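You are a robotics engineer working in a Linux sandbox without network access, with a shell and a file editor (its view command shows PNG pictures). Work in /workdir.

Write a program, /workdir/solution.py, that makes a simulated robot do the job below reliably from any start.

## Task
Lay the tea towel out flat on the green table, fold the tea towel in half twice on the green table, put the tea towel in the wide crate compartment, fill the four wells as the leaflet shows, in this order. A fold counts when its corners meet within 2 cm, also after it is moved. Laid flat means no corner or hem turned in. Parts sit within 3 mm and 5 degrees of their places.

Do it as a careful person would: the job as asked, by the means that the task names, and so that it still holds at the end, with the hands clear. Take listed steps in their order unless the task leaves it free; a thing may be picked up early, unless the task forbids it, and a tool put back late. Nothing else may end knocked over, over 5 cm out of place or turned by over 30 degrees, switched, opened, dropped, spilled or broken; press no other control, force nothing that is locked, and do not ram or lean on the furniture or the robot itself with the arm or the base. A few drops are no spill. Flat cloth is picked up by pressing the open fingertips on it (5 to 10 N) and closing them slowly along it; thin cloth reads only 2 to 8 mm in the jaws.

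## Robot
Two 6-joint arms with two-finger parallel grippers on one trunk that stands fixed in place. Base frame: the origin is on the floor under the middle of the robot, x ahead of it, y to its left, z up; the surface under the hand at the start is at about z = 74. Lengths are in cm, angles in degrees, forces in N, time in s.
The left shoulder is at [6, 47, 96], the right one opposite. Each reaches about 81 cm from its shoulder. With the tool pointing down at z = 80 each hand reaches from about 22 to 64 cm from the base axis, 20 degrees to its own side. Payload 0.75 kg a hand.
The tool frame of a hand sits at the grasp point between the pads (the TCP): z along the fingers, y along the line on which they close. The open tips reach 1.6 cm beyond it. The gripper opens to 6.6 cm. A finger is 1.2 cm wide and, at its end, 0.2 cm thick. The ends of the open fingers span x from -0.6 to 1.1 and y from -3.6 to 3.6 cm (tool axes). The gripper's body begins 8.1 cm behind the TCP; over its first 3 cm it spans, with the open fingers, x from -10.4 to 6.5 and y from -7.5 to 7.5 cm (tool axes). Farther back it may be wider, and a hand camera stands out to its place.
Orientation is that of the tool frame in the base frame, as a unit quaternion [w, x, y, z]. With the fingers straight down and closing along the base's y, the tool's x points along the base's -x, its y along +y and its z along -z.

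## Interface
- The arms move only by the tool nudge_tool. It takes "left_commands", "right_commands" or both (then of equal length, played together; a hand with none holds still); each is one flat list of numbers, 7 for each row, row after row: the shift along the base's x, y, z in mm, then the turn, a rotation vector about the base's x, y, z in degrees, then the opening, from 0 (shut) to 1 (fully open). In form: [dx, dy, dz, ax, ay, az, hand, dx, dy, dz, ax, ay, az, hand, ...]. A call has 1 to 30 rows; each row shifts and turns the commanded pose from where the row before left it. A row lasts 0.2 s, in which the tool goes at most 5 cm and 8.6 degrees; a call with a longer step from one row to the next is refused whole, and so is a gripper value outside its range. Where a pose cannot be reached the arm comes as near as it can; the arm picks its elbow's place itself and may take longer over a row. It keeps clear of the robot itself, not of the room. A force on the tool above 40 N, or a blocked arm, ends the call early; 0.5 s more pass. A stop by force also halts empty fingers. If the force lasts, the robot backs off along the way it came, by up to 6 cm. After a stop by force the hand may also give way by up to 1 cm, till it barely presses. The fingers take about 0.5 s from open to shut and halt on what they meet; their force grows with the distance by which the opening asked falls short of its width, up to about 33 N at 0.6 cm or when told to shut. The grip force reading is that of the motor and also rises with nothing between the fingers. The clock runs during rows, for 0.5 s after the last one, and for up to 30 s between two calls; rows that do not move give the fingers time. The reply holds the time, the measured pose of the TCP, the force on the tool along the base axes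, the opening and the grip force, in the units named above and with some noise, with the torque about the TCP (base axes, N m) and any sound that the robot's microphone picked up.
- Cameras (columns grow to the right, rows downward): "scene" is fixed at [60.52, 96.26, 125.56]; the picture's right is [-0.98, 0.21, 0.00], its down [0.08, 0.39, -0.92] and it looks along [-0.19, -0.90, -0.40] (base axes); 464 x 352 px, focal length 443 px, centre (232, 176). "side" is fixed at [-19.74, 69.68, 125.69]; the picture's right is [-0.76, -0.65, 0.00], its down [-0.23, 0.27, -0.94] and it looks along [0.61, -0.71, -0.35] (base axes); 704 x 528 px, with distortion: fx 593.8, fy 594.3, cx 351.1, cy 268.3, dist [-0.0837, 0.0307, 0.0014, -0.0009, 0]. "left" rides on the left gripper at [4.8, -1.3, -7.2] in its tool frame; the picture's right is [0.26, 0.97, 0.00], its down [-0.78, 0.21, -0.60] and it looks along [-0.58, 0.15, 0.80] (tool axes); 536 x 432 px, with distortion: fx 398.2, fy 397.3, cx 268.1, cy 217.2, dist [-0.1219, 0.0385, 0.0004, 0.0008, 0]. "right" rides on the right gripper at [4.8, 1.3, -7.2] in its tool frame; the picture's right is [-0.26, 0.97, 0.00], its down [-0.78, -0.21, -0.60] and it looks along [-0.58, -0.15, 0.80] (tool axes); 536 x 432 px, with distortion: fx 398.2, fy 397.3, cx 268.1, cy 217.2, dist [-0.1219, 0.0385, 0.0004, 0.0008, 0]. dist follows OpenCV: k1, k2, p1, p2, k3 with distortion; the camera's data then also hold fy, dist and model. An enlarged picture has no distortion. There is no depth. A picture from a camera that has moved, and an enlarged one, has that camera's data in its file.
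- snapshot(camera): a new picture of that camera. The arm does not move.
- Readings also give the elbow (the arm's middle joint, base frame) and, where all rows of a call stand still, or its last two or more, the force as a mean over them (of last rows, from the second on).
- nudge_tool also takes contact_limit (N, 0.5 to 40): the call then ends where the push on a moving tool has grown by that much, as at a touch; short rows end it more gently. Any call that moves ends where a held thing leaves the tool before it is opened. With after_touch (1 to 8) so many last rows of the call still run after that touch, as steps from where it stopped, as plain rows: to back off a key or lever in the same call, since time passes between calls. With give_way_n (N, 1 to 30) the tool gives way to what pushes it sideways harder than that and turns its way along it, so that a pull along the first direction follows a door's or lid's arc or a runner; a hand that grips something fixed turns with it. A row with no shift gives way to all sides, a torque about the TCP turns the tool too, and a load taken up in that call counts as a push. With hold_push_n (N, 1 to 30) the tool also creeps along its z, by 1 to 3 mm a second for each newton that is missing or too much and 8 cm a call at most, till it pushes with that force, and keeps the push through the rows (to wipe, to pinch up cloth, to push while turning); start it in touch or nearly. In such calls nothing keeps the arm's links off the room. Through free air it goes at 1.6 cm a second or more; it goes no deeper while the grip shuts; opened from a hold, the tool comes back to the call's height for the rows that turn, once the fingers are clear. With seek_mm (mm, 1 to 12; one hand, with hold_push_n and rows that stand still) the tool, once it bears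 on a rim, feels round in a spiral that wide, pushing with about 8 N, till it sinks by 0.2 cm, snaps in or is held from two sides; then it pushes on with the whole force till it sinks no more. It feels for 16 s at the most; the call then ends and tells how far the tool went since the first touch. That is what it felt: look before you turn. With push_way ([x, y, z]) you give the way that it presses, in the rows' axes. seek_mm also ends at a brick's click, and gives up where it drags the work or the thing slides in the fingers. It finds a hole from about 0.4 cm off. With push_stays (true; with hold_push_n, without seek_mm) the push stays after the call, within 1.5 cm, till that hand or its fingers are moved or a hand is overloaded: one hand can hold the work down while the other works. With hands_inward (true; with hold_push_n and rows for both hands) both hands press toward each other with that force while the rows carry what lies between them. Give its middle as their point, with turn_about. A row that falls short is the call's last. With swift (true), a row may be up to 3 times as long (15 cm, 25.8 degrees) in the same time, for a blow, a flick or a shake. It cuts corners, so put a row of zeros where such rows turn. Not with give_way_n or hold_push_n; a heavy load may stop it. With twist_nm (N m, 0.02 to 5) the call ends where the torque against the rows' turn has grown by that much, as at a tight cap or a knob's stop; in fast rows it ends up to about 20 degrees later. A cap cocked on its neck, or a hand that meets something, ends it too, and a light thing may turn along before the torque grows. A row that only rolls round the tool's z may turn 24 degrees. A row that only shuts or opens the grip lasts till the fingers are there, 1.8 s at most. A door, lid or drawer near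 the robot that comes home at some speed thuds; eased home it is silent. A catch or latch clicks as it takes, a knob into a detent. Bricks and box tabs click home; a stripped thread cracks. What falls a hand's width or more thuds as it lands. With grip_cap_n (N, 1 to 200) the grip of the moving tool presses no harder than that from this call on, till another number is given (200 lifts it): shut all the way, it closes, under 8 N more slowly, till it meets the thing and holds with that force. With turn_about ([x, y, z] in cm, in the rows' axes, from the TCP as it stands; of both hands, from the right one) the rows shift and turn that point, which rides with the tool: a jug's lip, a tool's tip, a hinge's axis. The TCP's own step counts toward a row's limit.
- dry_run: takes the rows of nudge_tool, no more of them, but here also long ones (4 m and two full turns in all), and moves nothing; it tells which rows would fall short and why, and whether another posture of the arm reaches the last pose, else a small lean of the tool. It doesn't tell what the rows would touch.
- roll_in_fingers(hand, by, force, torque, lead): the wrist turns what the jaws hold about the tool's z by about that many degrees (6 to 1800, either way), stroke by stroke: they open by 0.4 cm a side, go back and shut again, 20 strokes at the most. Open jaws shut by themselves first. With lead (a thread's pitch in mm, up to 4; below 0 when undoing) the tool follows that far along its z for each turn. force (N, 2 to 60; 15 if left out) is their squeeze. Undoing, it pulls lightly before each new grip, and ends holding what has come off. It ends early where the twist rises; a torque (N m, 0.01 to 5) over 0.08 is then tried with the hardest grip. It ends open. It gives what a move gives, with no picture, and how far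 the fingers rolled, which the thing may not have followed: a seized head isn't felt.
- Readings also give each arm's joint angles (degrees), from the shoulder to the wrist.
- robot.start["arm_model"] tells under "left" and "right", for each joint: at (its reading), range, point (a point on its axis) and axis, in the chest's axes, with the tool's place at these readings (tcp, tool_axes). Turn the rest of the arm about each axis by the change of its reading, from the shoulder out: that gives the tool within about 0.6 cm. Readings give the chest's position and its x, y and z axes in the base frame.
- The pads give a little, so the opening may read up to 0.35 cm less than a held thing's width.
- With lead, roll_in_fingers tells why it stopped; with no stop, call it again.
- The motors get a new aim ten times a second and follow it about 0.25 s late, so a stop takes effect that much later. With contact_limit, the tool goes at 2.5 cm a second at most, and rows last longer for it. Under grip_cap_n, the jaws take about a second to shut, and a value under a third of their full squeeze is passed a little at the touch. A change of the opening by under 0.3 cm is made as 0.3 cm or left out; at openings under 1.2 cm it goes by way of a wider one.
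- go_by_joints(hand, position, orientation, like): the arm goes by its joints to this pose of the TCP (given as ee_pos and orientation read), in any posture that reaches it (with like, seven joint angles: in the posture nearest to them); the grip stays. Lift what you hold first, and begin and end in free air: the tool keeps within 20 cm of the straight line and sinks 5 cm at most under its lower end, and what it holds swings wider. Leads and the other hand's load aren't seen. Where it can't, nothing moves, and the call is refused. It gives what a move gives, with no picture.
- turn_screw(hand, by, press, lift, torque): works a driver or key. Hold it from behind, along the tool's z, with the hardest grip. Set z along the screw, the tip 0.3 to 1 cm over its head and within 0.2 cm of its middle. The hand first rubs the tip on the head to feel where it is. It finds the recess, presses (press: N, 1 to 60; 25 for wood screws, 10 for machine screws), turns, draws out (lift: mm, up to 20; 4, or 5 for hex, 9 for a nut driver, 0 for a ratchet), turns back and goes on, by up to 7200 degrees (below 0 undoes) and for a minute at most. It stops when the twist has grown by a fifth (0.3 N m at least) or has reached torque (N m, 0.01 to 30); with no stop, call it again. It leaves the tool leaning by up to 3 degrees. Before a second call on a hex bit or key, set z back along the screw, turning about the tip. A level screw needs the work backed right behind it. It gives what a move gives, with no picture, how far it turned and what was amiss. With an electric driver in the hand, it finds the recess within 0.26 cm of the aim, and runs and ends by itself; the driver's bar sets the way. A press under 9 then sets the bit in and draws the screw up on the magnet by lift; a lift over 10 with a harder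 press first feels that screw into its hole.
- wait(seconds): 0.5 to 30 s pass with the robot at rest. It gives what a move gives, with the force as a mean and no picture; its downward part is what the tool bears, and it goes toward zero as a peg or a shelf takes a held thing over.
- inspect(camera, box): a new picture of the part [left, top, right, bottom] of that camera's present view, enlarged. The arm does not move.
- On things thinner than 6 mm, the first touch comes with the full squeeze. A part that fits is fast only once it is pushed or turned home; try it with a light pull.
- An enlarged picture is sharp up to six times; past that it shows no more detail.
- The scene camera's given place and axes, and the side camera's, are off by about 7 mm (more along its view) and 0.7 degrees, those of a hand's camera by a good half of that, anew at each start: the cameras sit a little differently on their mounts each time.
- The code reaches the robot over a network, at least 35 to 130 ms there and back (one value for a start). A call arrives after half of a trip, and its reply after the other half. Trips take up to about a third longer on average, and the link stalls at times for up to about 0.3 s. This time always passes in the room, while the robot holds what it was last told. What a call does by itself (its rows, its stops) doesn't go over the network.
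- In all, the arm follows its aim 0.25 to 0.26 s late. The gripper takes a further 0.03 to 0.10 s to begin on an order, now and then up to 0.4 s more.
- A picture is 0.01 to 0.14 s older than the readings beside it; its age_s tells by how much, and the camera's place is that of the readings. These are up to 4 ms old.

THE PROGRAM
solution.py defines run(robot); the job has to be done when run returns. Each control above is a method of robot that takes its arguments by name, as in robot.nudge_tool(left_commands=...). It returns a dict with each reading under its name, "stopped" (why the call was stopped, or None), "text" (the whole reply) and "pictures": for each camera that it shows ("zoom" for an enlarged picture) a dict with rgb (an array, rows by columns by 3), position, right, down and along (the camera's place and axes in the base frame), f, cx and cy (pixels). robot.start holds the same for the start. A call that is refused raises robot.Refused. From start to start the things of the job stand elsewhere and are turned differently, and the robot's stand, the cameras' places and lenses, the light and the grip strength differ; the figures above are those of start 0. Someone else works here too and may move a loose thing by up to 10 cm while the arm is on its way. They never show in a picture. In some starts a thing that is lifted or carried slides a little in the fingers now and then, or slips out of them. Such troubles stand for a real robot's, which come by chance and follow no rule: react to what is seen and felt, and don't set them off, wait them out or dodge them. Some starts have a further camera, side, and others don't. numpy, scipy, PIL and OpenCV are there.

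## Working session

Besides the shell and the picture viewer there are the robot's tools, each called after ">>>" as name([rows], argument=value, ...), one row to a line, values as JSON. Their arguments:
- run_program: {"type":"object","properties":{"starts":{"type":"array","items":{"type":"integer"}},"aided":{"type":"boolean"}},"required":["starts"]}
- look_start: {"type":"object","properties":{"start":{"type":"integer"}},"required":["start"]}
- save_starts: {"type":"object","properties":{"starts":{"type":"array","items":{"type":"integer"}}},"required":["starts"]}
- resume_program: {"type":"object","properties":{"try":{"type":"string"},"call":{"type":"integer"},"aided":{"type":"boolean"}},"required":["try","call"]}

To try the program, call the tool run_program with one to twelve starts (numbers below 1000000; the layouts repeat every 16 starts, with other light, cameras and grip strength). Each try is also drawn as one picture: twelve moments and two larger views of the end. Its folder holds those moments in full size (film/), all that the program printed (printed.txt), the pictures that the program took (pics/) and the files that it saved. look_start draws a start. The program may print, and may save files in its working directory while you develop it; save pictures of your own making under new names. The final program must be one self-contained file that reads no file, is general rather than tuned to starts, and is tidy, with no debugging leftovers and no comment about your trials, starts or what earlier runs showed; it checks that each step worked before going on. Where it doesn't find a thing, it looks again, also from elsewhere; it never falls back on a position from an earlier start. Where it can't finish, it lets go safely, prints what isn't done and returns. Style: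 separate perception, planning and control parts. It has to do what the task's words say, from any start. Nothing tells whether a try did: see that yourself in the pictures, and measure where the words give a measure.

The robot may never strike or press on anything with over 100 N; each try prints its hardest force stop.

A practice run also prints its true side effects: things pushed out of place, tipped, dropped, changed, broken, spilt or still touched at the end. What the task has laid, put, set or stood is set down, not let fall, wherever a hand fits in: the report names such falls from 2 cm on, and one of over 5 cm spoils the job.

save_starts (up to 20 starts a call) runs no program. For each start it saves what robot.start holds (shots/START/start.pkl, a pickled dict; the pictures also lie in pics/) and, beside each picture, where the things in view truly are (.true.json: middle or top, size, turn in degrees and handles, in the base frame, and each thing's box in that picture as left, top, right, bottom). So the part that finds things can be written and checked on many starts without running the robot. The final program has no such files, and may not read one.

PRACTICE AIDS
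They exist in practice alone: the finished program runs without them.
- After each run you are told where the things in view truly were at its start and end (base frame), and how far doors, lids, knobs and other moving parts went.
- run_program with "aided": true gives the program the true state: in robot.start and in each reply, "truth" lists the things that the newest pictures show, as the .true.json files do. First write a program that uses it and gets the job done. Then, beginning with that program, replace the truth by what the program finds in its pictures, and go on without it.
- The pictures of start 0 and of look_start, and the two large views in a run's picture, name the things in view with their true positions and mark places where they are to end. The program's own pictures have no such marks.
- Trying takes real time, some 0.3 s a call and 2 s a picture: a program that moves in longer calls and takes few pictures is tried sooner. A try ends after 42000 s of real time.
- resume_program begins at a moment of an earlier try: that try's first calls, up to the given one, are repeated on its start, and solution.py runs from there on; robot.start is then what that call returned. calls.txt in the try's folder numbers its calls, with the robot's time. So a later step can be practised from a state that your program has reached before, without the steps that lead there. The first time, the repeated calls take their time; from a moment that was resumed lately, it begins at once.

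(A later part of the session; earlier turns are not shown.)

View /workdir/view/a.png

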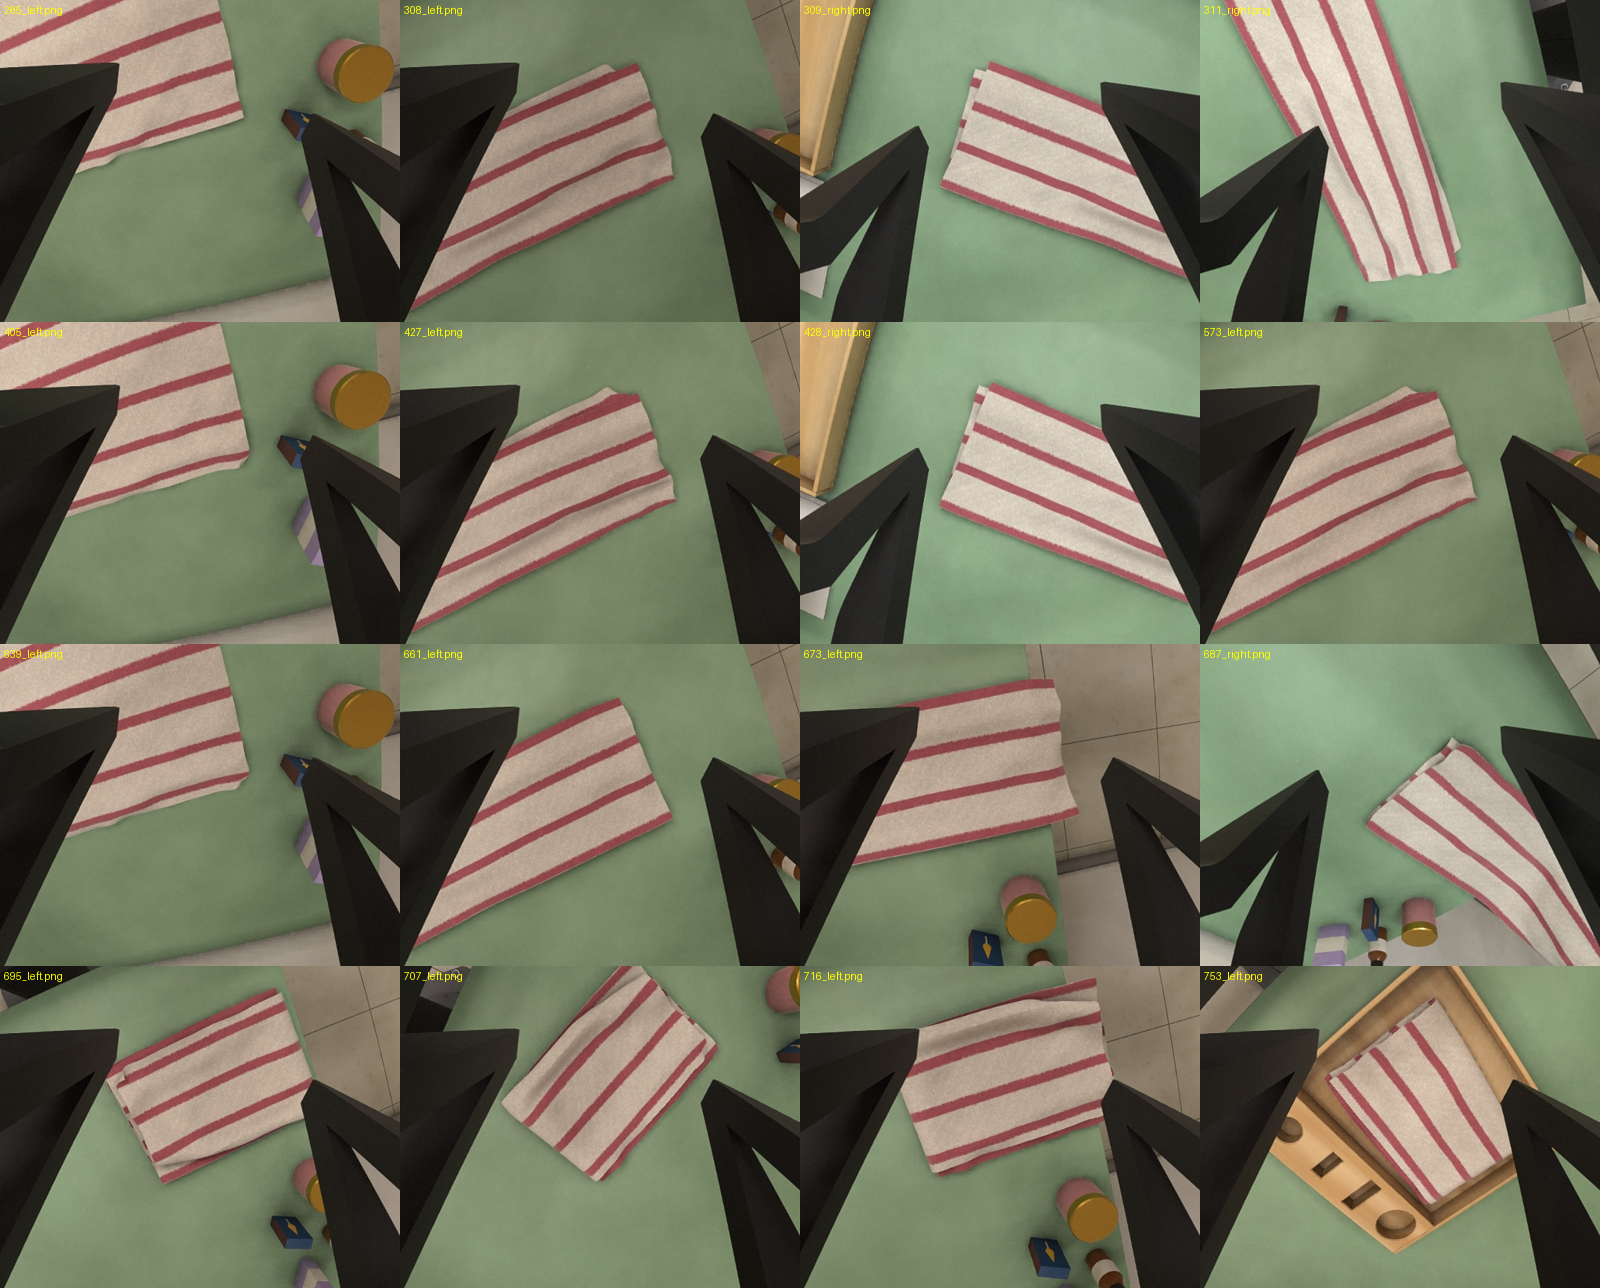

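```bash
cd /workdir; wc -l src/*.py solution.py; cat src/h_job.py
```

```text
   184 src/a_base.py
   189 src/b_view.py
   337 src/c_things.py
   227 src/d_towel.py
   531 src/f_plan.py
   281 src/g_rig.py
   623 src/h_job.py
  2372 solution.py
  4744 total


# ======================================================================================
# The job
# ======================================================================================

class Scene:
    """What is known of the things on the table, and the looks that keep it up to date."""

    def __init__(self, rig):
        self.rig = rig
        self.crate = self.leaflet = self.layout = self.towel = self.towel_centre = None
        self.places, self.confirmed, self.empty_wells = {}, set(), list(ITEMS)

    def things(self, but=None):
        things = [(CRATE, self.crate), (LEAFLET, self.leaflet), *self.places.items()]
        return [(solid, pose) for solid, pose in things if pose is not None and solid is not but]

    def blocks(self, but=None):
        return [STAND, *itertools.starmap(block_of, self.things(but))]

    def note(self, item, pose):
        self.places[item] = pose
        self.confirmed.discard(item)
        self.rig.blocks = self.blocks()

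    def note_crate(self, pose):
        self.crate = pose
        self.rig.blocks = self.blocks()

    def place_of(self, item):
        if self.places[item] is None:
            self.find_item(item)
        return self.places[item]

    def look(self, spots, distance):
        """A picture from each hand that is given a spot to look at."""
        self.rig.travel(plan_looks(self.rig.arms, spots, distance, self.rig.blocks), {h: JAW_SPAN for h in spots})
        return [self.rig.look(h) for h in spots]

    def look_at(self, spot, distance):
        return self.look({"left" if spot[1] > 0 else "right": spot}, distance)

    def look_around(self):
        return [view for x, y in ((32, 34), (58, 32), (58, 10), (32, 10))
                for view in self.look({"left": (x, y), "right": (x, y - 40)}, 44)]

    def survey(self):
        """Look over the table, calibrate the arms on the pictures, and find everything."""
        rig, views = self.rig, []
        for poses in survey_poses():
            rig.travel(poses, {h: JAW_SPAN for h in HANDS})
            views += [rig.look(h) for h in HANDS]
        if calibrate_by_features(rig.arms, Matches(views)) < 0.5:
            raise Failure("the hand cameras' pictures do not fit together")
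        for hand in HANDS:
            rig.resync(hand)
        top = TopView(views, (15, -90), (92, 62), 0.3)
        self.crate = find_crate(views, top)
        self.leaflet = find_leaflet(views, top, self.crate)
        self.layout = Layout(find_near_edge(top), find_left_edge(top), self.crate)
        for item in ITEMS:
            self.note(item, self.spot_item(item, views))
        self.towel_centre = self.outline(views[:12]).centre

    def spot_item(self, item, views):
        return item.find(views, self.things(), (53, -11), (36, 74))

    def find_item(self, item, near=None):
        """Look for an item around a place, and failing that everywhere."""
        before, pose = self.places[item], None
        self.note(item, None)
        if near is not None:
            views = self.look_at(near, 34) + self.look_at(near + [0, 5, 0], 42)
            pose = item.find(views, self.things(), near, 18)
        pose = pose or self.spot_item(item, self.look_around())
        if pose is None:
            raise Failure(f"the {item.name} is not in sight")
        self.note(item, pose)
        if before and norm(pose.p - before.p) < 0.8:
            self.confirmed.add(item)

    def look_into_well(self, item, distance):
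        well = at_height(in_crate(self.crate, item.well), TABLE_Z + CRATE_SIZE[2])
        self.rig.travel({"right": viewing_pose("right", well, distance, tool_axes(90))}, {"right": JAW_SPAN})
        return self.rig.look("right")

    def see_well(self, item):
        """Find the empty wells exactly, from just above this item's; failing that, look for the crate first."""
        for distance in (20, 26, 23):
            crate, share = align_wells(self.look_into_well(item, distance), self.crate, self.empty_wells)
            if share > 0.6:
                self.note_crate(crate)
                return
            views = [view for shift in ((0, 0), (-4, -8), (4, 8)) for view in self.look({"right": self.crate.p[:2] + shift}, 44)]
            self.note_crate(find_crate(views, TopView(views, self.crate.p[:2] - 28, self.crate.p[:2] + 28, 0.3)))
        raise Failure(f"the well for the {item.name} is not in sight")

    def outline(self, views):
        low, high = np.array([self.layout.near_edge + 0.8, -50]), np.array([78, self.layout.left_edge - 1.5])
        return Towel(views, low, high, self.blocks())

    def see_towel(self, views):
        """The towel's outline from these views, and from more where they miss some of it."""
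        try:
            towel = self.outline(views)
        except Failure:
            views = self.look_around()
            towel = self.outline(views)
        for distance in (36, 44, 30):
            if towel.unseen() is not None:
                views = views + self.look_at(towel.unseen(), distance)
                towel = self.outline(views)
        self.towel, self.towel_centre = towel, towel.centre
        return towel

    def see_heap(self):
        return self.see_towel(self.look({h: self.towel_centre + [0, 4 * SIDE[h]] for h in HANDS}, 42))

    def see_spread(self, *xs):
        """The towel where it has been laid, from above both its ends."""
        rounds = [{h: (x + self.layout.shift, self.layout.towel_y + 19 * SIDE[h]) for h in HANDS} for x in xs]
        return self.see_towel([view for spots in rounds for view in self.look(spots, 34)])

    def see_packet(self, spot):
        """The length of the twice folded towel, which lies near a spot."""
        packet = self.see_towel(self.look({"left": spot}, 36))
        if not packet.measures(TOWEL_LENGTH / 2, TOWEL_WIDTH / 2, 3.0):
            raise Failure("the towel does not lie evenly folded")
        return float(np.clip(packet.quad.lengths.mean(), 22.2, 23.6))

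    def see_overhang(self, length):
        """The table's left edge and the folded towel of that length, where it has been slid there."""
        x, edge = self.layout.lane_x, self.layout.left_edge
        spots = {"left": (x, edge - 3), "right": (x, edge - 37)} if length > TOWEL_WIDTH else {"left": (x, edge - 8)}
        views = self.look(spots, 32)
        self.layout.left_edge = find_left_edge(TopView(views[:1], (x - 16, edge - 6), (x + 16, edge + 6), 0.1))
        self.see_towel(views)

    def see_packed(self):
        """Whether the towel lies folded within the walls of the crate's wide compartment."""
        views = [view for x in (-4, 5) for view in self.look({"left": in_crate(self.crate, COMPARTMENT + [x, 0])}, 36)]
        inside, on_walls = towel_in_crate(views, refit_crate(views, self.crate, 1.0))
        return 250 < inside < 440 and on_walls < 4


class TowelWork:
    """Flattens the towel, folds it twice and lays it in the crate."""

    # How far beyond the laid towel's middle and how high the hands are, row by row, while they cast it flat.
    CAST = [(16.6, 27.5), (12.2, 25.5), (8.6, 22.3), (5.6, 18.6), (2.6, 14.9), (-0.4, 12.2)]
    # How far ahead and how high they are while they brush its hanging halves onto the table.
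    BRUSH = [(0, 15.4), (3, 14.3), (10, 12.8), (15, 10), (22.5, 2.8), (24, 1.2)]
    # How true the outline and the first fold have to be, try by try.
    FLAT_TOLERANCES = [0.85] * 12 + [1.1] * 3 + [1.4] * 3
    FOLD_TOLERANCES = [1.4, 1.5, 1.7, 2.0]
    OVERHANG = 3.3
    # How far inside the lower end, along the strip and across it, the upper end is laid; and its gap to the crate's near wall.
    LANDING = 0.7, 0.6
    WALL_GAP = 3.0
    # How far toward the corners and how skew the twice folded towel is held.
    PACKET_HOLD = 2.0, 20.0

    def __init__(self, rig, scene):
        self.rig, self.scene, self.arms = rig, scene, rig.arms
        self.stripe = self.held_side = None

    # ---- laying it flat

    def flatten(self):
        """Work on the towel till it is seen to lie flat; a corner that stays turned in after a second cast is creased."""
        towel, turned_in, failed, self.held_side = self.scene.see_heap(), None, False, None
        for tolerance in self.FLAT_TOLERANCES:
            if towel.measures(TOWEL_LENGTH, TOWEL_WIDTH, tolerance):
                return
            side = towel.turned_in_side()
            creased, turned_in = side and side == turned_in and not failed, side or turned_in
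            try:
                towel, failed = self.open_crease(towel, side) if creased else self.spread(towel, failed), False
            except Failure:
                self.rig.set_down_cloth()
                towel, failed = self.scene.see_heap(), True
        raise Failure("the towel does not lie flat")

    def spread(self, towel, with_ease):
        """Hang the towel by a hem and lay it out, or prepare for that; returns the towel as it then lies."""
        hem, pull = self.choose_hem(towel)
        pinches = None if with_ease and norm(pull) > 7 else plan_hem_pinches(self.arms, hem, self.rig.blocks)
        if pinches and (hem.long or hem.side > 0):
            self.lay_out(self.take_long_hem(hem, pinches), hem.side)
            return self.scene.see_spread(56, 33)
        if pinches:
            self.trail(hem, pinches)
        else:
            self.pull_nearer(towel, pull)
        self.rig.set_down_cloth()
        return self.scene.see_heap()

    def choose_hem(self, towel):
        """The hem to hang the towel by, and the pull that would bring it within easy reach."""
        shifts = free_shifts(towel, self.rig.blocks, self.scene.layout.near_edge)
        if self.stripe and towel.measures(TOWEL_LENGTH, TOWEL_WIDTH / 2, 2.6):
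            hem = towel.upper_hem(self.stripe)
            return hem, plan_pull(self.arms, hem, shifts)[0]
        return plan_hem(self.arms, towel, self.held_side, shifts)

    def pull_nearer(self, towel, pull):
        hand, poses = plan_towel_slide(self.arms, towel, pull)
        self.rig.skid(hand, poses, 4.5, 4, 7)
        self.scene.towel_centre = towel.centre + (poses[-1].p - poses[0].p)[:2]

    @staticmethod
    def aim_by_hem(view, pinch):
        """How far out a pinch has to shift to have its margin of cloth."""
        margin = distance_to_table(view, pinch.crest, pinch.out)
        if margin == 0:
            raise Failure("the towel is not where it was")
        return 0.0 if margin is None else np.clip(margin - pinch.margin, -1.5, 1.5)

    def take_long_hem(self, hem, pinches):
        """Get both hands onto the corners of a long hem, starting from this hem."""
        if hem.long:
            self.rig.pinch(pinches, self.aim_by_hem)
        else:
            self.trail(hem, pinches)
            pinches["right"] = self.take_trailing_corner()
        length = min(hem.length + 1, TOWEL_LENGTH + 0.3) if hem.long else TOWEL_LENGTH
        return Sheet(pinches, length - sum(k.insets[0] for k in pinches.values()), 90)

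    def trail(self, hem, pinches):
        """Hang the towel by a short hem and trail the other onto the table; the left hand keeps its corner."""
        rig, (x, y), (left, right) = self.rig, self.scene.layout.hanging, (pinches[h] for h in HANDS)
        rig.pinch(pinches, self.aim_by_hem)
        span = min(hem.length + 1, TOWEL_WIDTH) - 0.5 - left.insets[1] - right.insets[1]
        sheet, top = Sheet(pinches, span, 180, left.insets[0] - right.insets[0]), TOWEL_LENGTH - right.insets[0] + 3
        rig.carry(pinches, sheet.hoisted(rig.tips(), x, y, top), 18, calm=True)
        rig.carry(pinches, [sheet.at(x, y + 7, top - 5.5), sheet.at(x, 6, top - 6.5 + y)], 14, calm=True)
        self.scene.towel_centre = np.array([x - 3, y + 18])
        rig.jaws({"right": JAW_SPAN})
        rig.move({"left": [left.carried(np.array([x - 12, max(10, y + 22), 96])), left.carried(np.array([x - 12, y + 35, 87]))],
                  "right": [right.carried(np.array([x + 11, -6, 106])), self.trailing_view(34)]}, 20, by_joints=True)

    def trailing_view(self, distance):
        return viewing_pose("right", at_height(self.scene.layout.hanging + [-8, 3], TABLE_Z), distance, tool_axes(45))

    def take_trailing_corner(self):
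        corner = other_way(self.scene.outline([self.rig.look("right")]).outermost(-135))
        pinch = cheapest(ridge_pinches(self.arms["right"], corner, 0.0, 0, 90, self.rig.blocks), "pinch the towel's corner")
        self.rig.pinch({"right": pinch}, self.aim_by_hem)
        return pinch

    def cast(self, sheet, side, x):
        """Hang the towel by a long hem and cast it onto the table about x, its free hem to that side.

        Returns the points on the table where the hands are to leave it.
        """
        rig, more = self.rig, 5.5 - np.mean([k.insets[1] for k in sheet.pinches.values()])
        x, y, self.held_side = x + self.scene.layout.shift, self.scene.layout.towel_y, side
        rig.carry(sheet.pinches, sheet.hoisted(rig.tips(), x + side * 10.2, y, 29.7 + more)
                  + [sheet.at(x + side * 21.2, y, 28.5 + more)], 16, calm=True)
        rig.carry(sheet.pinches, [sheet.at(x + side * beyond, y, height + more) for beyond, height in self.CAST])
        rig.carry(sheet.pinches, [sheet.at(x - side * (9.8 + more), y, 4.0)], 12)
        return {h: point[:2] for h, (point, _) in sheet.at(x - side * (9.5 + more), y, 0).items()}

    def lay_out(self, sheet, side):
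        """Cast the towel and open its pinched corners out."""
        spots, draws = self.cast(sheet, side, 43.3), {h: np.array([-1.9 * side, 0.5 * SIDE[h]]) for h in HANDS}
        self.rig.unpinch({h: k.undone_at(spots[h], draws[h]) for h, k in sheet.pinches.items()}, draws, 1.0)

    def smooth_corner(self, towel, side):
        """Wipe the more turned-in corner of the hem on that side outward; returns the towel as it then lies."""
        corners = towel.long_hem(side).corners
        hand = max(HANDS, key=lambda h: norm(towel.points - corners[h].p).min())
        self.rig.smooth(hand, plan_smoothing(self.arms, hand, corners[hand]))
        return self.scene.see_spread(56, 33)

    def open_crease(self, towel, side):
        """Smooth a creased corner open; if it lies underneath, turn the towel over first."""
        rig, towel = self.rig, self.smooth_corner(towel, side)
        hem = towel.long_hem(-side)
        pinches = towel.turned_in_side() == side and plan_hem_pinches(self.arms, hem, rig.blocks)
        if not pinches:
            return towel
        spots = self.cast(self.take_long_hem(hem, pinches), side, 41.0)
        rig.carry(pinches, [{h: (at_height(spots[h] - [side, 0], TABLE_Z + 1.5), k.turn) for h, k in pinches.items()}], 8)
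        rig.let_go(pinches, 1.5)
        return self.smooth_corner(self.scene.see_spread(56, 33), -side)

    # ---- folding

    def fold(self):
< truncated lines 302-353 >
...reach = (self.scene.layout.left_edge + 0.5 + skew / 90 - quad.ends["right"][1]) / quad.leftward[1]
            hold = EndHold(self.arms["left"], quad.ends["right"], quad.leftward, reach, aside, skew)
            rig.travel({"left": hold.at(7, 13, -78)}, {"left": 6.2}, ease=False)
            rig.move({"left": hold.along((7, -0.3, -78), (1, -0.3, -78))}, 12)
            rig.settle(["left"], 0.2, 2)
            rig.move({"left": hold.at(0, -0.3, -78)}, 6)
            rig.jaws({"left": 2.0}, 5, {"left": hold.at(1.2, 0.5, -78)})
            rig.move({"left": hold.at(0, 0.4, -78)}, 4, ease=False)
            rig.jaws({"left": 0.0}, 3, {"left": hold.at(0, 0.3, -78)}, grip_cap_n=200)
            rig.play({"left": [rig.goal["left"]] * 2})
            if rig.holds(["left"]) and rig.opening("left") < thickest:
                return hold
            rig.jaws({"left": 2.5})
            rig.move({"left": hold.along((7, 0, -78), (7, 13, -78))}, 10, ease=False)
            self.scene.see_overhang(length)
        raise Failure("the jaws missed the towel's end")

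    def bring_end(self, poses, speed, **options):
        if not (self.rig.move({"left": poses}, speed, by_joints=True, **options) and self.rig.holds(["left"])):
            raise Failure("the towel was lost or caught on its way")

    def fold_across(self):
        """Lay the strip's left end onto its right end."""
        rig, scene = self.rig, self.scene
        length = float(np.clip(scene.towel.quad.lengths.mean(), 44.8, 46.0))
        taken = self.take_overhang(length)
        depth, draw = length - taken.depth, np.clip(8 - taken.end[1], 0, 15)
        self.bring_end(taken.along((draw * 0.3, 4, -70), (draw, 12, -55)), 10)
        lying = scene.outline(scene.look({"right": (scene.layout.lane_x, max(10, scene.layout.left_edge - 37))}, 32))
        corner = lying.outermost(-135).p
        way = unit(rig.tips()["left"][:2] - (corner + lying.outermost(-45).p) / 2)
        end = corner - across(way) * (scene.towel.quad.widths[1] / 2 - self.LANDING[1])
        rig.travel({"right": HOME["right"]}, ease=False)
        hold = EndHold(self.arms["left"], end, way, depth + self.LANDING[0])
        self.bring_end(hold.along((28, 13.5, -25), (20, 16, -5), (11, 12.8, 15), (4, 7.5, 27)), 11)
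        self.bring_end(hold.along((0.3, 3.5, 35), (-0.2, 1.0, 35)), 7)
        rig.jaws({"left": 1.6}, 3, {"left": hold.at(0.2, 1.4, 35)})
        rig.move({"left": hold.along((-depth - 1, 1.6, 25), (-depth - 3, 6, 10))}, 7, ease=False)
        scene.see_packet(end + way * TOWEL_LENGTH / 4)

    # ---- into the crate

    def turn_round(self):
        """Turn the folded towel on the table till its open end is on the left; returns its length."""
        scene, arm, spot = self.scene, self.arms["left"], self.scene.layout.turntable
        turn = 270 - heading(scene.towel.quad.leftward)
        for _ in range(5):
            before = scene.towel.quad
            yaws = heading(spot - arm.shoulder[:2]) + np.array([-0.5, 0.5]) * min(turn, 165)
            self.rig.skid("left", plan_skid(arm, before.centre, spot, yaws, TABLE_Z + 0.6), 6, 8)
            length = scene.see_packet(spot)
            turn -= (scene.towel.quad.bearing - before.bearing + 6) % 180 - 6
            if abs(turn) < 28:
                return length
        raise Failure("the folded towel cannot be turned")

    def move_crate(self, xy):
        """Slide the crate to a place, holding it by the web between its two middle wells."""
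        rig, scene = self.rig, self.scene
        for _ in range(4):
            scene.see_well(ITEMS[1])
            if norm(scene.crate.p[:2] - xy) < 1.5 and abs(heading(scene.crate.R[:, 0])) < 5:
                return
            grip, goal = web_grip(scene.crate), CRATE.resting(xy, 0)
            rig.travel(dict(HOME, right=raised(grip, 4)), {"right": WEB_WIDTH + 1.1}, ease=False)
            rig.move({"right": raised(grip, 2)}, 8)
            rig.settle(["right"], 0.1, 3)
            if rig.move({"right": grip}, 4) and rig.grip("right", WEB_WIDTH):
                rig.move({"right": web_grip(goal)}, 8, calm=True)
                scene.note_crate(moved_by(rig.pose("right"), relative(scene.crate, grip)))
                scene.note_crate(CRATE.resting(scene.crate.p, heading(scene.crate.R[:, 0])))
            rig.jaws({"right": WEB_WIDTH + 1.0}, 3)
            rig.move({"right": raised(rig.target("right"), 5)}, 6, ease=False)
        raise Failure("the crate cannot be moved")

    def lay_in_crate(self, length):
        """Hang the folded towel by its open end, lower its closed end to the crate's far wall and lay it from there."""
        rig, crate = self.rig, self.scene.crate
        rig.travel({"right": HOME["right"]}, ease=False)
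        taken = self.take_overhang(length, *self.PACKET_HOLD)
        hang, depth = taken.depth, length - taken.depth
        near_end = in_crate(crate, COMPARTMENT - [COMPARTMENT_SIZE[0] / 2 - self.WALL_GAP, 0])
        hold = EndHold(self.arms["left"], near_end, crate.R[:2, 0], depth, *self.PACKET_HOLD)
        self.bring_end(taken.along((-1, 5, -65), (-6, 13, -40), (-13, hang - 0.3, -15), (-16, hang + 6, 0)), 10)
        self.bring_end(hold.along((hang - 4.5, hang + 6.5, 0), (hang - 4.5, hang + 1.9, 0)), 10, calm=True)
        self.bring_end(hold.along((hang - 0.7, hang + 1.6, 0)), 4, calm=True)
        self.bring_end(hold.along((11, 13.5, 12), (4, 7.5, 25), (0.3, 3.5, 30), (-0.2, 1.3, 30)), 7)
        rig.jaws({"left": 2.0}, 3, {"left": hold.at(0.2, 1.7, 30)})
        rig.move({"left": hold.along((0.2 - depth, 1.8, 20), (-0.6 - depth, 5, 8), (-0.6 - depth, 11, 5))}, 6, ease=False)

    def pack(self):
        """Bring the folded towel and the crate to the left hand, lay the one in the other, and put the crate back."""
        place = self.scene.crate.p[:2] - [0.5, 0]
        length = self.turn_round()
        self.slide_over_edge(length)
        try:
            self.move_crate(self.scene.layout.dock)
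            self.lay_in_crate(length)
            packed = self.scene.see_packed()
        finally:
            self.rig.set_down_cloth()
            self.move_crate(place)
        if not packed:
            raise Failure("the towel does not lie folded inside the compartment")


class ItemWork:
    """Moves the four items: out of the towel's way, and later into their wells."""

    # Where an item is set, try by try, beside the place at which its well is seen; the hand drifts outward as it sinks.
    SEARCH = np.add([-0.14, 0.04], [(0, 0), (0, 0), (-0.22, 0), (0.25, 0), (0, 0.3), (0, -0.3)])

    def __init__(self, rig, scene):
        self.rig, self.scene = rig, scene

    def plan(self, hand, item, goals, for_well=False):
        return plan_move(self.rig.arms[hand], item, self.scene.place_of(item), goals, self.scene.blocks(item), for_well)

    # ---- one move

    def pick(self, hand, item, grip):
        """Take an item after a last look at it; returns the pose that it had."""
        rig, pose = self.rig, self.scene.place_of(item)
        tool = moved_by(pose, grip.tool)
        hover = 2.5 + ((tip_of(tool) - pose.p - item.points @ pose.R.T) @ tool.R[:, 2]).max()
        rig.travel(dict(HOME, **{hand: drawn_back(tool, min(hover, 7.0))}), {hand: jaw_width(grip)})
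        views = [rig.look(hand)]
        seen = item.fit(views, pose, 1.0)
        if item.agreement(views, seen) > 0.55 and item.coloured(views, seen)[0] > 100:
            pose = Pose(seen.p, pose.R if item.round and standing(pose) else seen.R)
        elif item not in self.scene.confirmed:
            raise Failure(f"the {item.name} is not where it was")
        tool = moved_by(pose, grip.tool)
        rig.move({hand: drawn_back(tool, hover - 1.8)}, 8)
        rig.settle([hand], 0.12, 2)
        if not (rig.move({hand: tool}, 8) and rig.grip(hand, grip.width)):
            raise Failure(f"the jaws missed the {item.name}")
        return pose

    def bring(self, hand, grip, poses, speed, **options):
        """Move a held item through tool poses."""
        if not (self.rig.move({hand: poses}, speed, **options) and self.rig.holds([hand], grip.width - 0.7)):
            raise Failure("an item was lost or caught on its way")

    def carry(self, hand, item, grip, start, goal):
        path = plan_carry(self.rig.arms[hand], item, grip, start, goal, self.scene.blocks(item))
        if path is None:
            raise Failure(f"there is no free way for the {item.name}")
        self.bring(hand, grip, path[0], 8, ease=False)
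        self.bring(hand, grip, path[1:], 16, by_joints=True)

    def tool_for(self, hand, item, grip, goal):
        """The hand's pose that puts the held item at a goal in the crate, after a look at the item and the wells."""
        scene, view, tool = self.scene, self.rig.look(hand), self.rig.pose(hand)
        axes = tool.R @ grip.tool.R.T
        held = item.fit_held(view, Pose(tool.p - axes @ grip.tool.p, axes), tool)
        seated = [(other, scene.places[other]) for other in ITEMS if other not in scene.empty_wells]
        shift = wells_shift(view, scene.crate, scene.empty_wells, seated + [(item, held)])
        return moved_by(Pose(goal.p + shift, goal.R), relative(tool, held))

    def stand(self, hand, item, grip, goal):
        self.bring(hand, grip, raised(moved_by(goal, grip.tool), 0.05), 7)

    def insert(self, hand, item, grip, goal):
        """Lower the held item into its well; where it lands on the rim, lift it and aim anew."""
        rig = self.rig

        def lag(height):
            self.bring(hand, grip, raised(tool, height), 4)
            return rig.pose(hand).p[2] - tool.p[2] - height

        for shift in self.SEARCH:
            tool = self.tool_for(hand, item, grip, Pose(goal.p + at_height(shift, 0.0), goal.R))
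            self.bring(hand, grip, raised(tool, WELL_DEPTH + 0.7), 6)
            rig.settle([hand], 0.07, 3)
            free = rig.force(hand)[2]
            if lag(WELL_DEPTH - 1.0) + (rig.force(hand)[2] - free) / 30 < 0.55 and lag(0.0) < 0.8:
                return
            self.bring(hand, grip, raised(tool, WELL_DEPTH + 2), 6)
        raise Failure("an item does not go into its well")

    def put_back(self, hand, item, grip, start):
        rig, tool = self.rig, moved_by(start, grip.tool)
        z = max(rig.target(hand).p[2], tool.p[2] + 6.5)
        way = [Pose(at_height(pose.p, z), pose.R) for pose in (rig.target(hand), tool)]
        with contextlib.suppress(Failure):
            self.bring(hand, grip, way + [tool], 10, by_joints=True)

    def transfer(self, hand, item, grip, goal, set_down, play):
        """Take an item to a goal and open the jaws by that play; False if it had to be looked for again."""
        rig, start, done = self.rig, None, False
        try:
            start = self.pick(hand, item, grip)
            self.carry(hand, item, grip, start, goal)
            set_down(hand, item, grip, goal)
            done = True
        except Failure:
            if start and rig.holds([hand], grip.width - 0.7):
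                self.put_back(hand, item, grip, start)
        near = tip_of(rig.target(hand))
        if rig.width[hand] < 0.1:
            rig.jaws({hand: min(JAW_SPAN, grip.width + play)}, 3)
        rig.back_off(hand, item.hold + 3.0)
        if done:
            self.scene.note(item, goal)
        else:
            self.scene.find_item(item, near)
        return done

    def shift(self, item, spots, clearings):
        """Stand an item on the first spot that a hand can take it to; a lying one may go by way of a clearing."""
        pose, arms = self.scene.place_of(item), self.rig.arms
        options = [(hand, standing_at(item, spot)) for spot in spots for hand in HANDS]
        if not standing(pose):
            options += [(hand, standing_at(item, spot)) for spot in clearings for hand in HANDS]
            options += [(hand, lying_at(item, spot, pose, arms[hand].shoulder)) for spot in clearings for hand in HANDS]
        for hand, goals in options:
            plan = self.plan(hand, item, goals)
            if plan:
                self.transfer(hand, item, *plan, self.stand, 2.0)
                return
        if standing(pose):
            raise Failure(f"there is no way to move the {item.name}")
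        hand = "left" if pose.p[1] > 0 else "right"
        poses = plan_drag(arms[hand], pose, self.scene.layout.clearings[0], self.scene.blocks(item))
        self.rig.skid(hand, poses, 1.5, 4)
        self.scene.find_item(item, tip_of(poses[-1]))

    # ---- the steps

    def clear_table(self):
        """Put the items where the towel will not touch them."""
        layout, shoulder = self.scene.layout, self.rig.arms["left"].shoulder
        for _ in range(14):
            places = {item: self.scene.place_of(item) for item in ITEMS}
            in_way = [item for item, pose in places.items() if layout.room_from_towel(pose.p) < 2.8]
            if not in_way:
                return
            item = min(in_way, key=lambda item: norm(places[item].p - shoulder - [50, 0, 0]))
            others = [pose.p for other, pose in places.items() if other is not item]
            places = layout.parking_places(shoulder, others)
            self.shift(item, places[:200:20], places[:60:20])
        raise Failure("the items cannot be put out of the towel's way")

    def fill_well(self, item):
        """Bring an item within the right hand's reach and seat it in its well."""
        scene = self.scene

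        def plan():
            return standing(scene.place_of(item)) and self.plan("right", item, seated_in(item, scene.crate), True)

        for _ in range(12):
            if plan():
                scene.see_well(item)
            found = plan()
            if not found:
                self.shift(item, scene.layout.handovers, scene.layout.clearings)
            elif self.transfer("right", item, *found, self.insert, 1.0):
                if any(item.stands_at(scene.look_into_well(item, far), scene.place_of(item)) for far in (26, 33)):
                    scene.empty_wells.remove(item)
                    return
                scene.find_item(item)
        raise Failure(f"the {item.name} does not go into its well")


def run(robot):
    rig = Rig(robot)
    scene = Scene(rig)
    towel, items = TowelWork(rig, scene), ItemWork(rig, scene)
    steps = [("find the things", scene.survey), ("make room for the towel", items.clear_table),
             ("lay the towel flat", towel.flatten), ("fold it twice", towel.fold), ("put it in the crate", towel.pack)]
    steps += [(f"put the {item.name} in its well", partial(items.fill_well, item)) for item in ITEMS]
    for done, (_, step) in enumerate(steps):
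        try:
            step()
        except (Failure, robot.Refused) as trouble:
            print(f"Stopped: {trouble}. Not done: {', '.join(name for name, _ in steps[done:])}.")
            break
    with contextlib.suppress(Failure, robot.Refused):
        rig.set_down_cloth()
        rig.travel(HOME, ease=False)
```

```bash
cd /workdir; sed -n 298,356p src/h_job.py
```

```text
                self.fold_across()
                return
            except Failure:
                self.rig.set_down_cloth()
        raise Failure("the towel's folds are not even")

    def aim_by_stripe(self, view, pinch):
        """How far out a pinch has to shift to have its crest on the towel's middle line."""
        distance = distance_to_stripe([view], pinch.crest, pinch.out)
        if distance is None:
            raise Failure("the towel is not where it was")
        return wrap(distance - self.stripe - 0.1, STRIPE_PITCH)

    def fold_lengthwise(self, tolerance):
        """Lift the towel by its middle line, so that its halves hang together, and lay it down."""
        rig, flat, x, y = self.rig, self.scene.towel.quad, 26 + self.scene.layout.shift, self.scene.layout.towel_y
        self.stripe = self.scene.towel.middle_stripe()
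        pinches = {h: plan_crease_pinch(self.arms[h], flat, rig.blocks) for h in HANDS}
        rig.pinch(pinches, self.aim_by_stripe)
        sheet = Sheet(pinches, norm(pinches["left"].spot - pinches["right"].spot), 90)
        rig.carry(pinches, sheet.hoisted(rig.tips(), *flat.centre, 17.5) + [sheet.at(x, y, 17.5)], 12, calm=True)
        rig.carry(pinches, [sheet.at(x + ahead, y, height) for ahead, height in self.BRUSH], 13)
        rig.let_go(pinches)
        strip = self.scene.see_spread(42)
        if not strip.measures(TOWEL_LENGTH, TOWEL_WIDTH / 2, 2.6) or strip.fold_mismatch(self.stripe) > tolerance:
            raise Failure("the first fold is not even")

    def slide_over_edge(self, length):
        """Slide the folded towel of that length till its left end overhangs the table; returns its corners."""
        layout = self.scene.layout
        for tolerance in (0.7, 0.7, 0.7, 1.0, 1.0, 1.0):
            quad = self.scene.towel.quad
            overhang = (quad.ends["right"] + quad.leftward * length)[1] - layout.left_edge
            if abs(overhang - self.OVERHANG) < tolerance and abs(heading(quad.leftward) - 90) < 10 * tolerance:
                return quad
            start, goal = quad.ends["right"] + quad.leftward * (length - 6), np.array([layout.lane_x, layout.left_edge + self.OVERHANG - 6])
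            self.rig.skid("left", plan_skid(self.arms["left"], start, goal, (heading(quad.leftward) - 180, -90), TABLE_Z + 0.4), 5, 6)
            self.scene.see_overhang(length)
        raise Failure("the towel cannot be slid over the table's edge")

    def take_overhang(self, length, aside=0.0, skew=0.0):
        """Scoop up all layers of the overhanging end and take them by their faces; returns the hold."""
        rig = self.rig
        for thickest in (END_THICKNESS, END_THICKNESS, JAW_SPAN):
            quad = self.slide_over_edge(length)
            reach = (self.scene.layout.left_edge + 0.5 + skew / 90 - quad.ends["right"][1]) / quad.leftward[1]
            hold = EndHold(self.arms["left"], quad.ends["right"], quad.leftward, reach, aside, skew)
            rig.travel({"left": hold.at(7, 13, -78)}, {"left": 6.2}, ease=False)
            rig.move({"left": hold.along((7, -0.3, -78), (1, -0.3, -78))}, 12)
            rig.settle(["left"], 0.2, 2)
            rig.move({"left": hold.at(0, -0.3, -78)}, 6)
            rig.jaws({"left": 2.0}, 5, {"left": hold.at(1.2, 0.5, -78)})
            rig.move({"left": hold.at(0, 0.4, -78)}, 4, ease=False)
            rig.jaws({"left": 0.0}, 3, {"left": hold.at(0, 0.3, -78)}, grip_cap_n=200)
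            rig.play({"left": [rig.goal["left"]] * 2})
            if rig.holds(["left"]) and rig.opening("left") < thickest:
                return hold
            rig.jaws({"left": 2.5})
            rig.move({"left": hold.along((7, 0, -78), (7, 13, -78))}, 10, ease=False)
```

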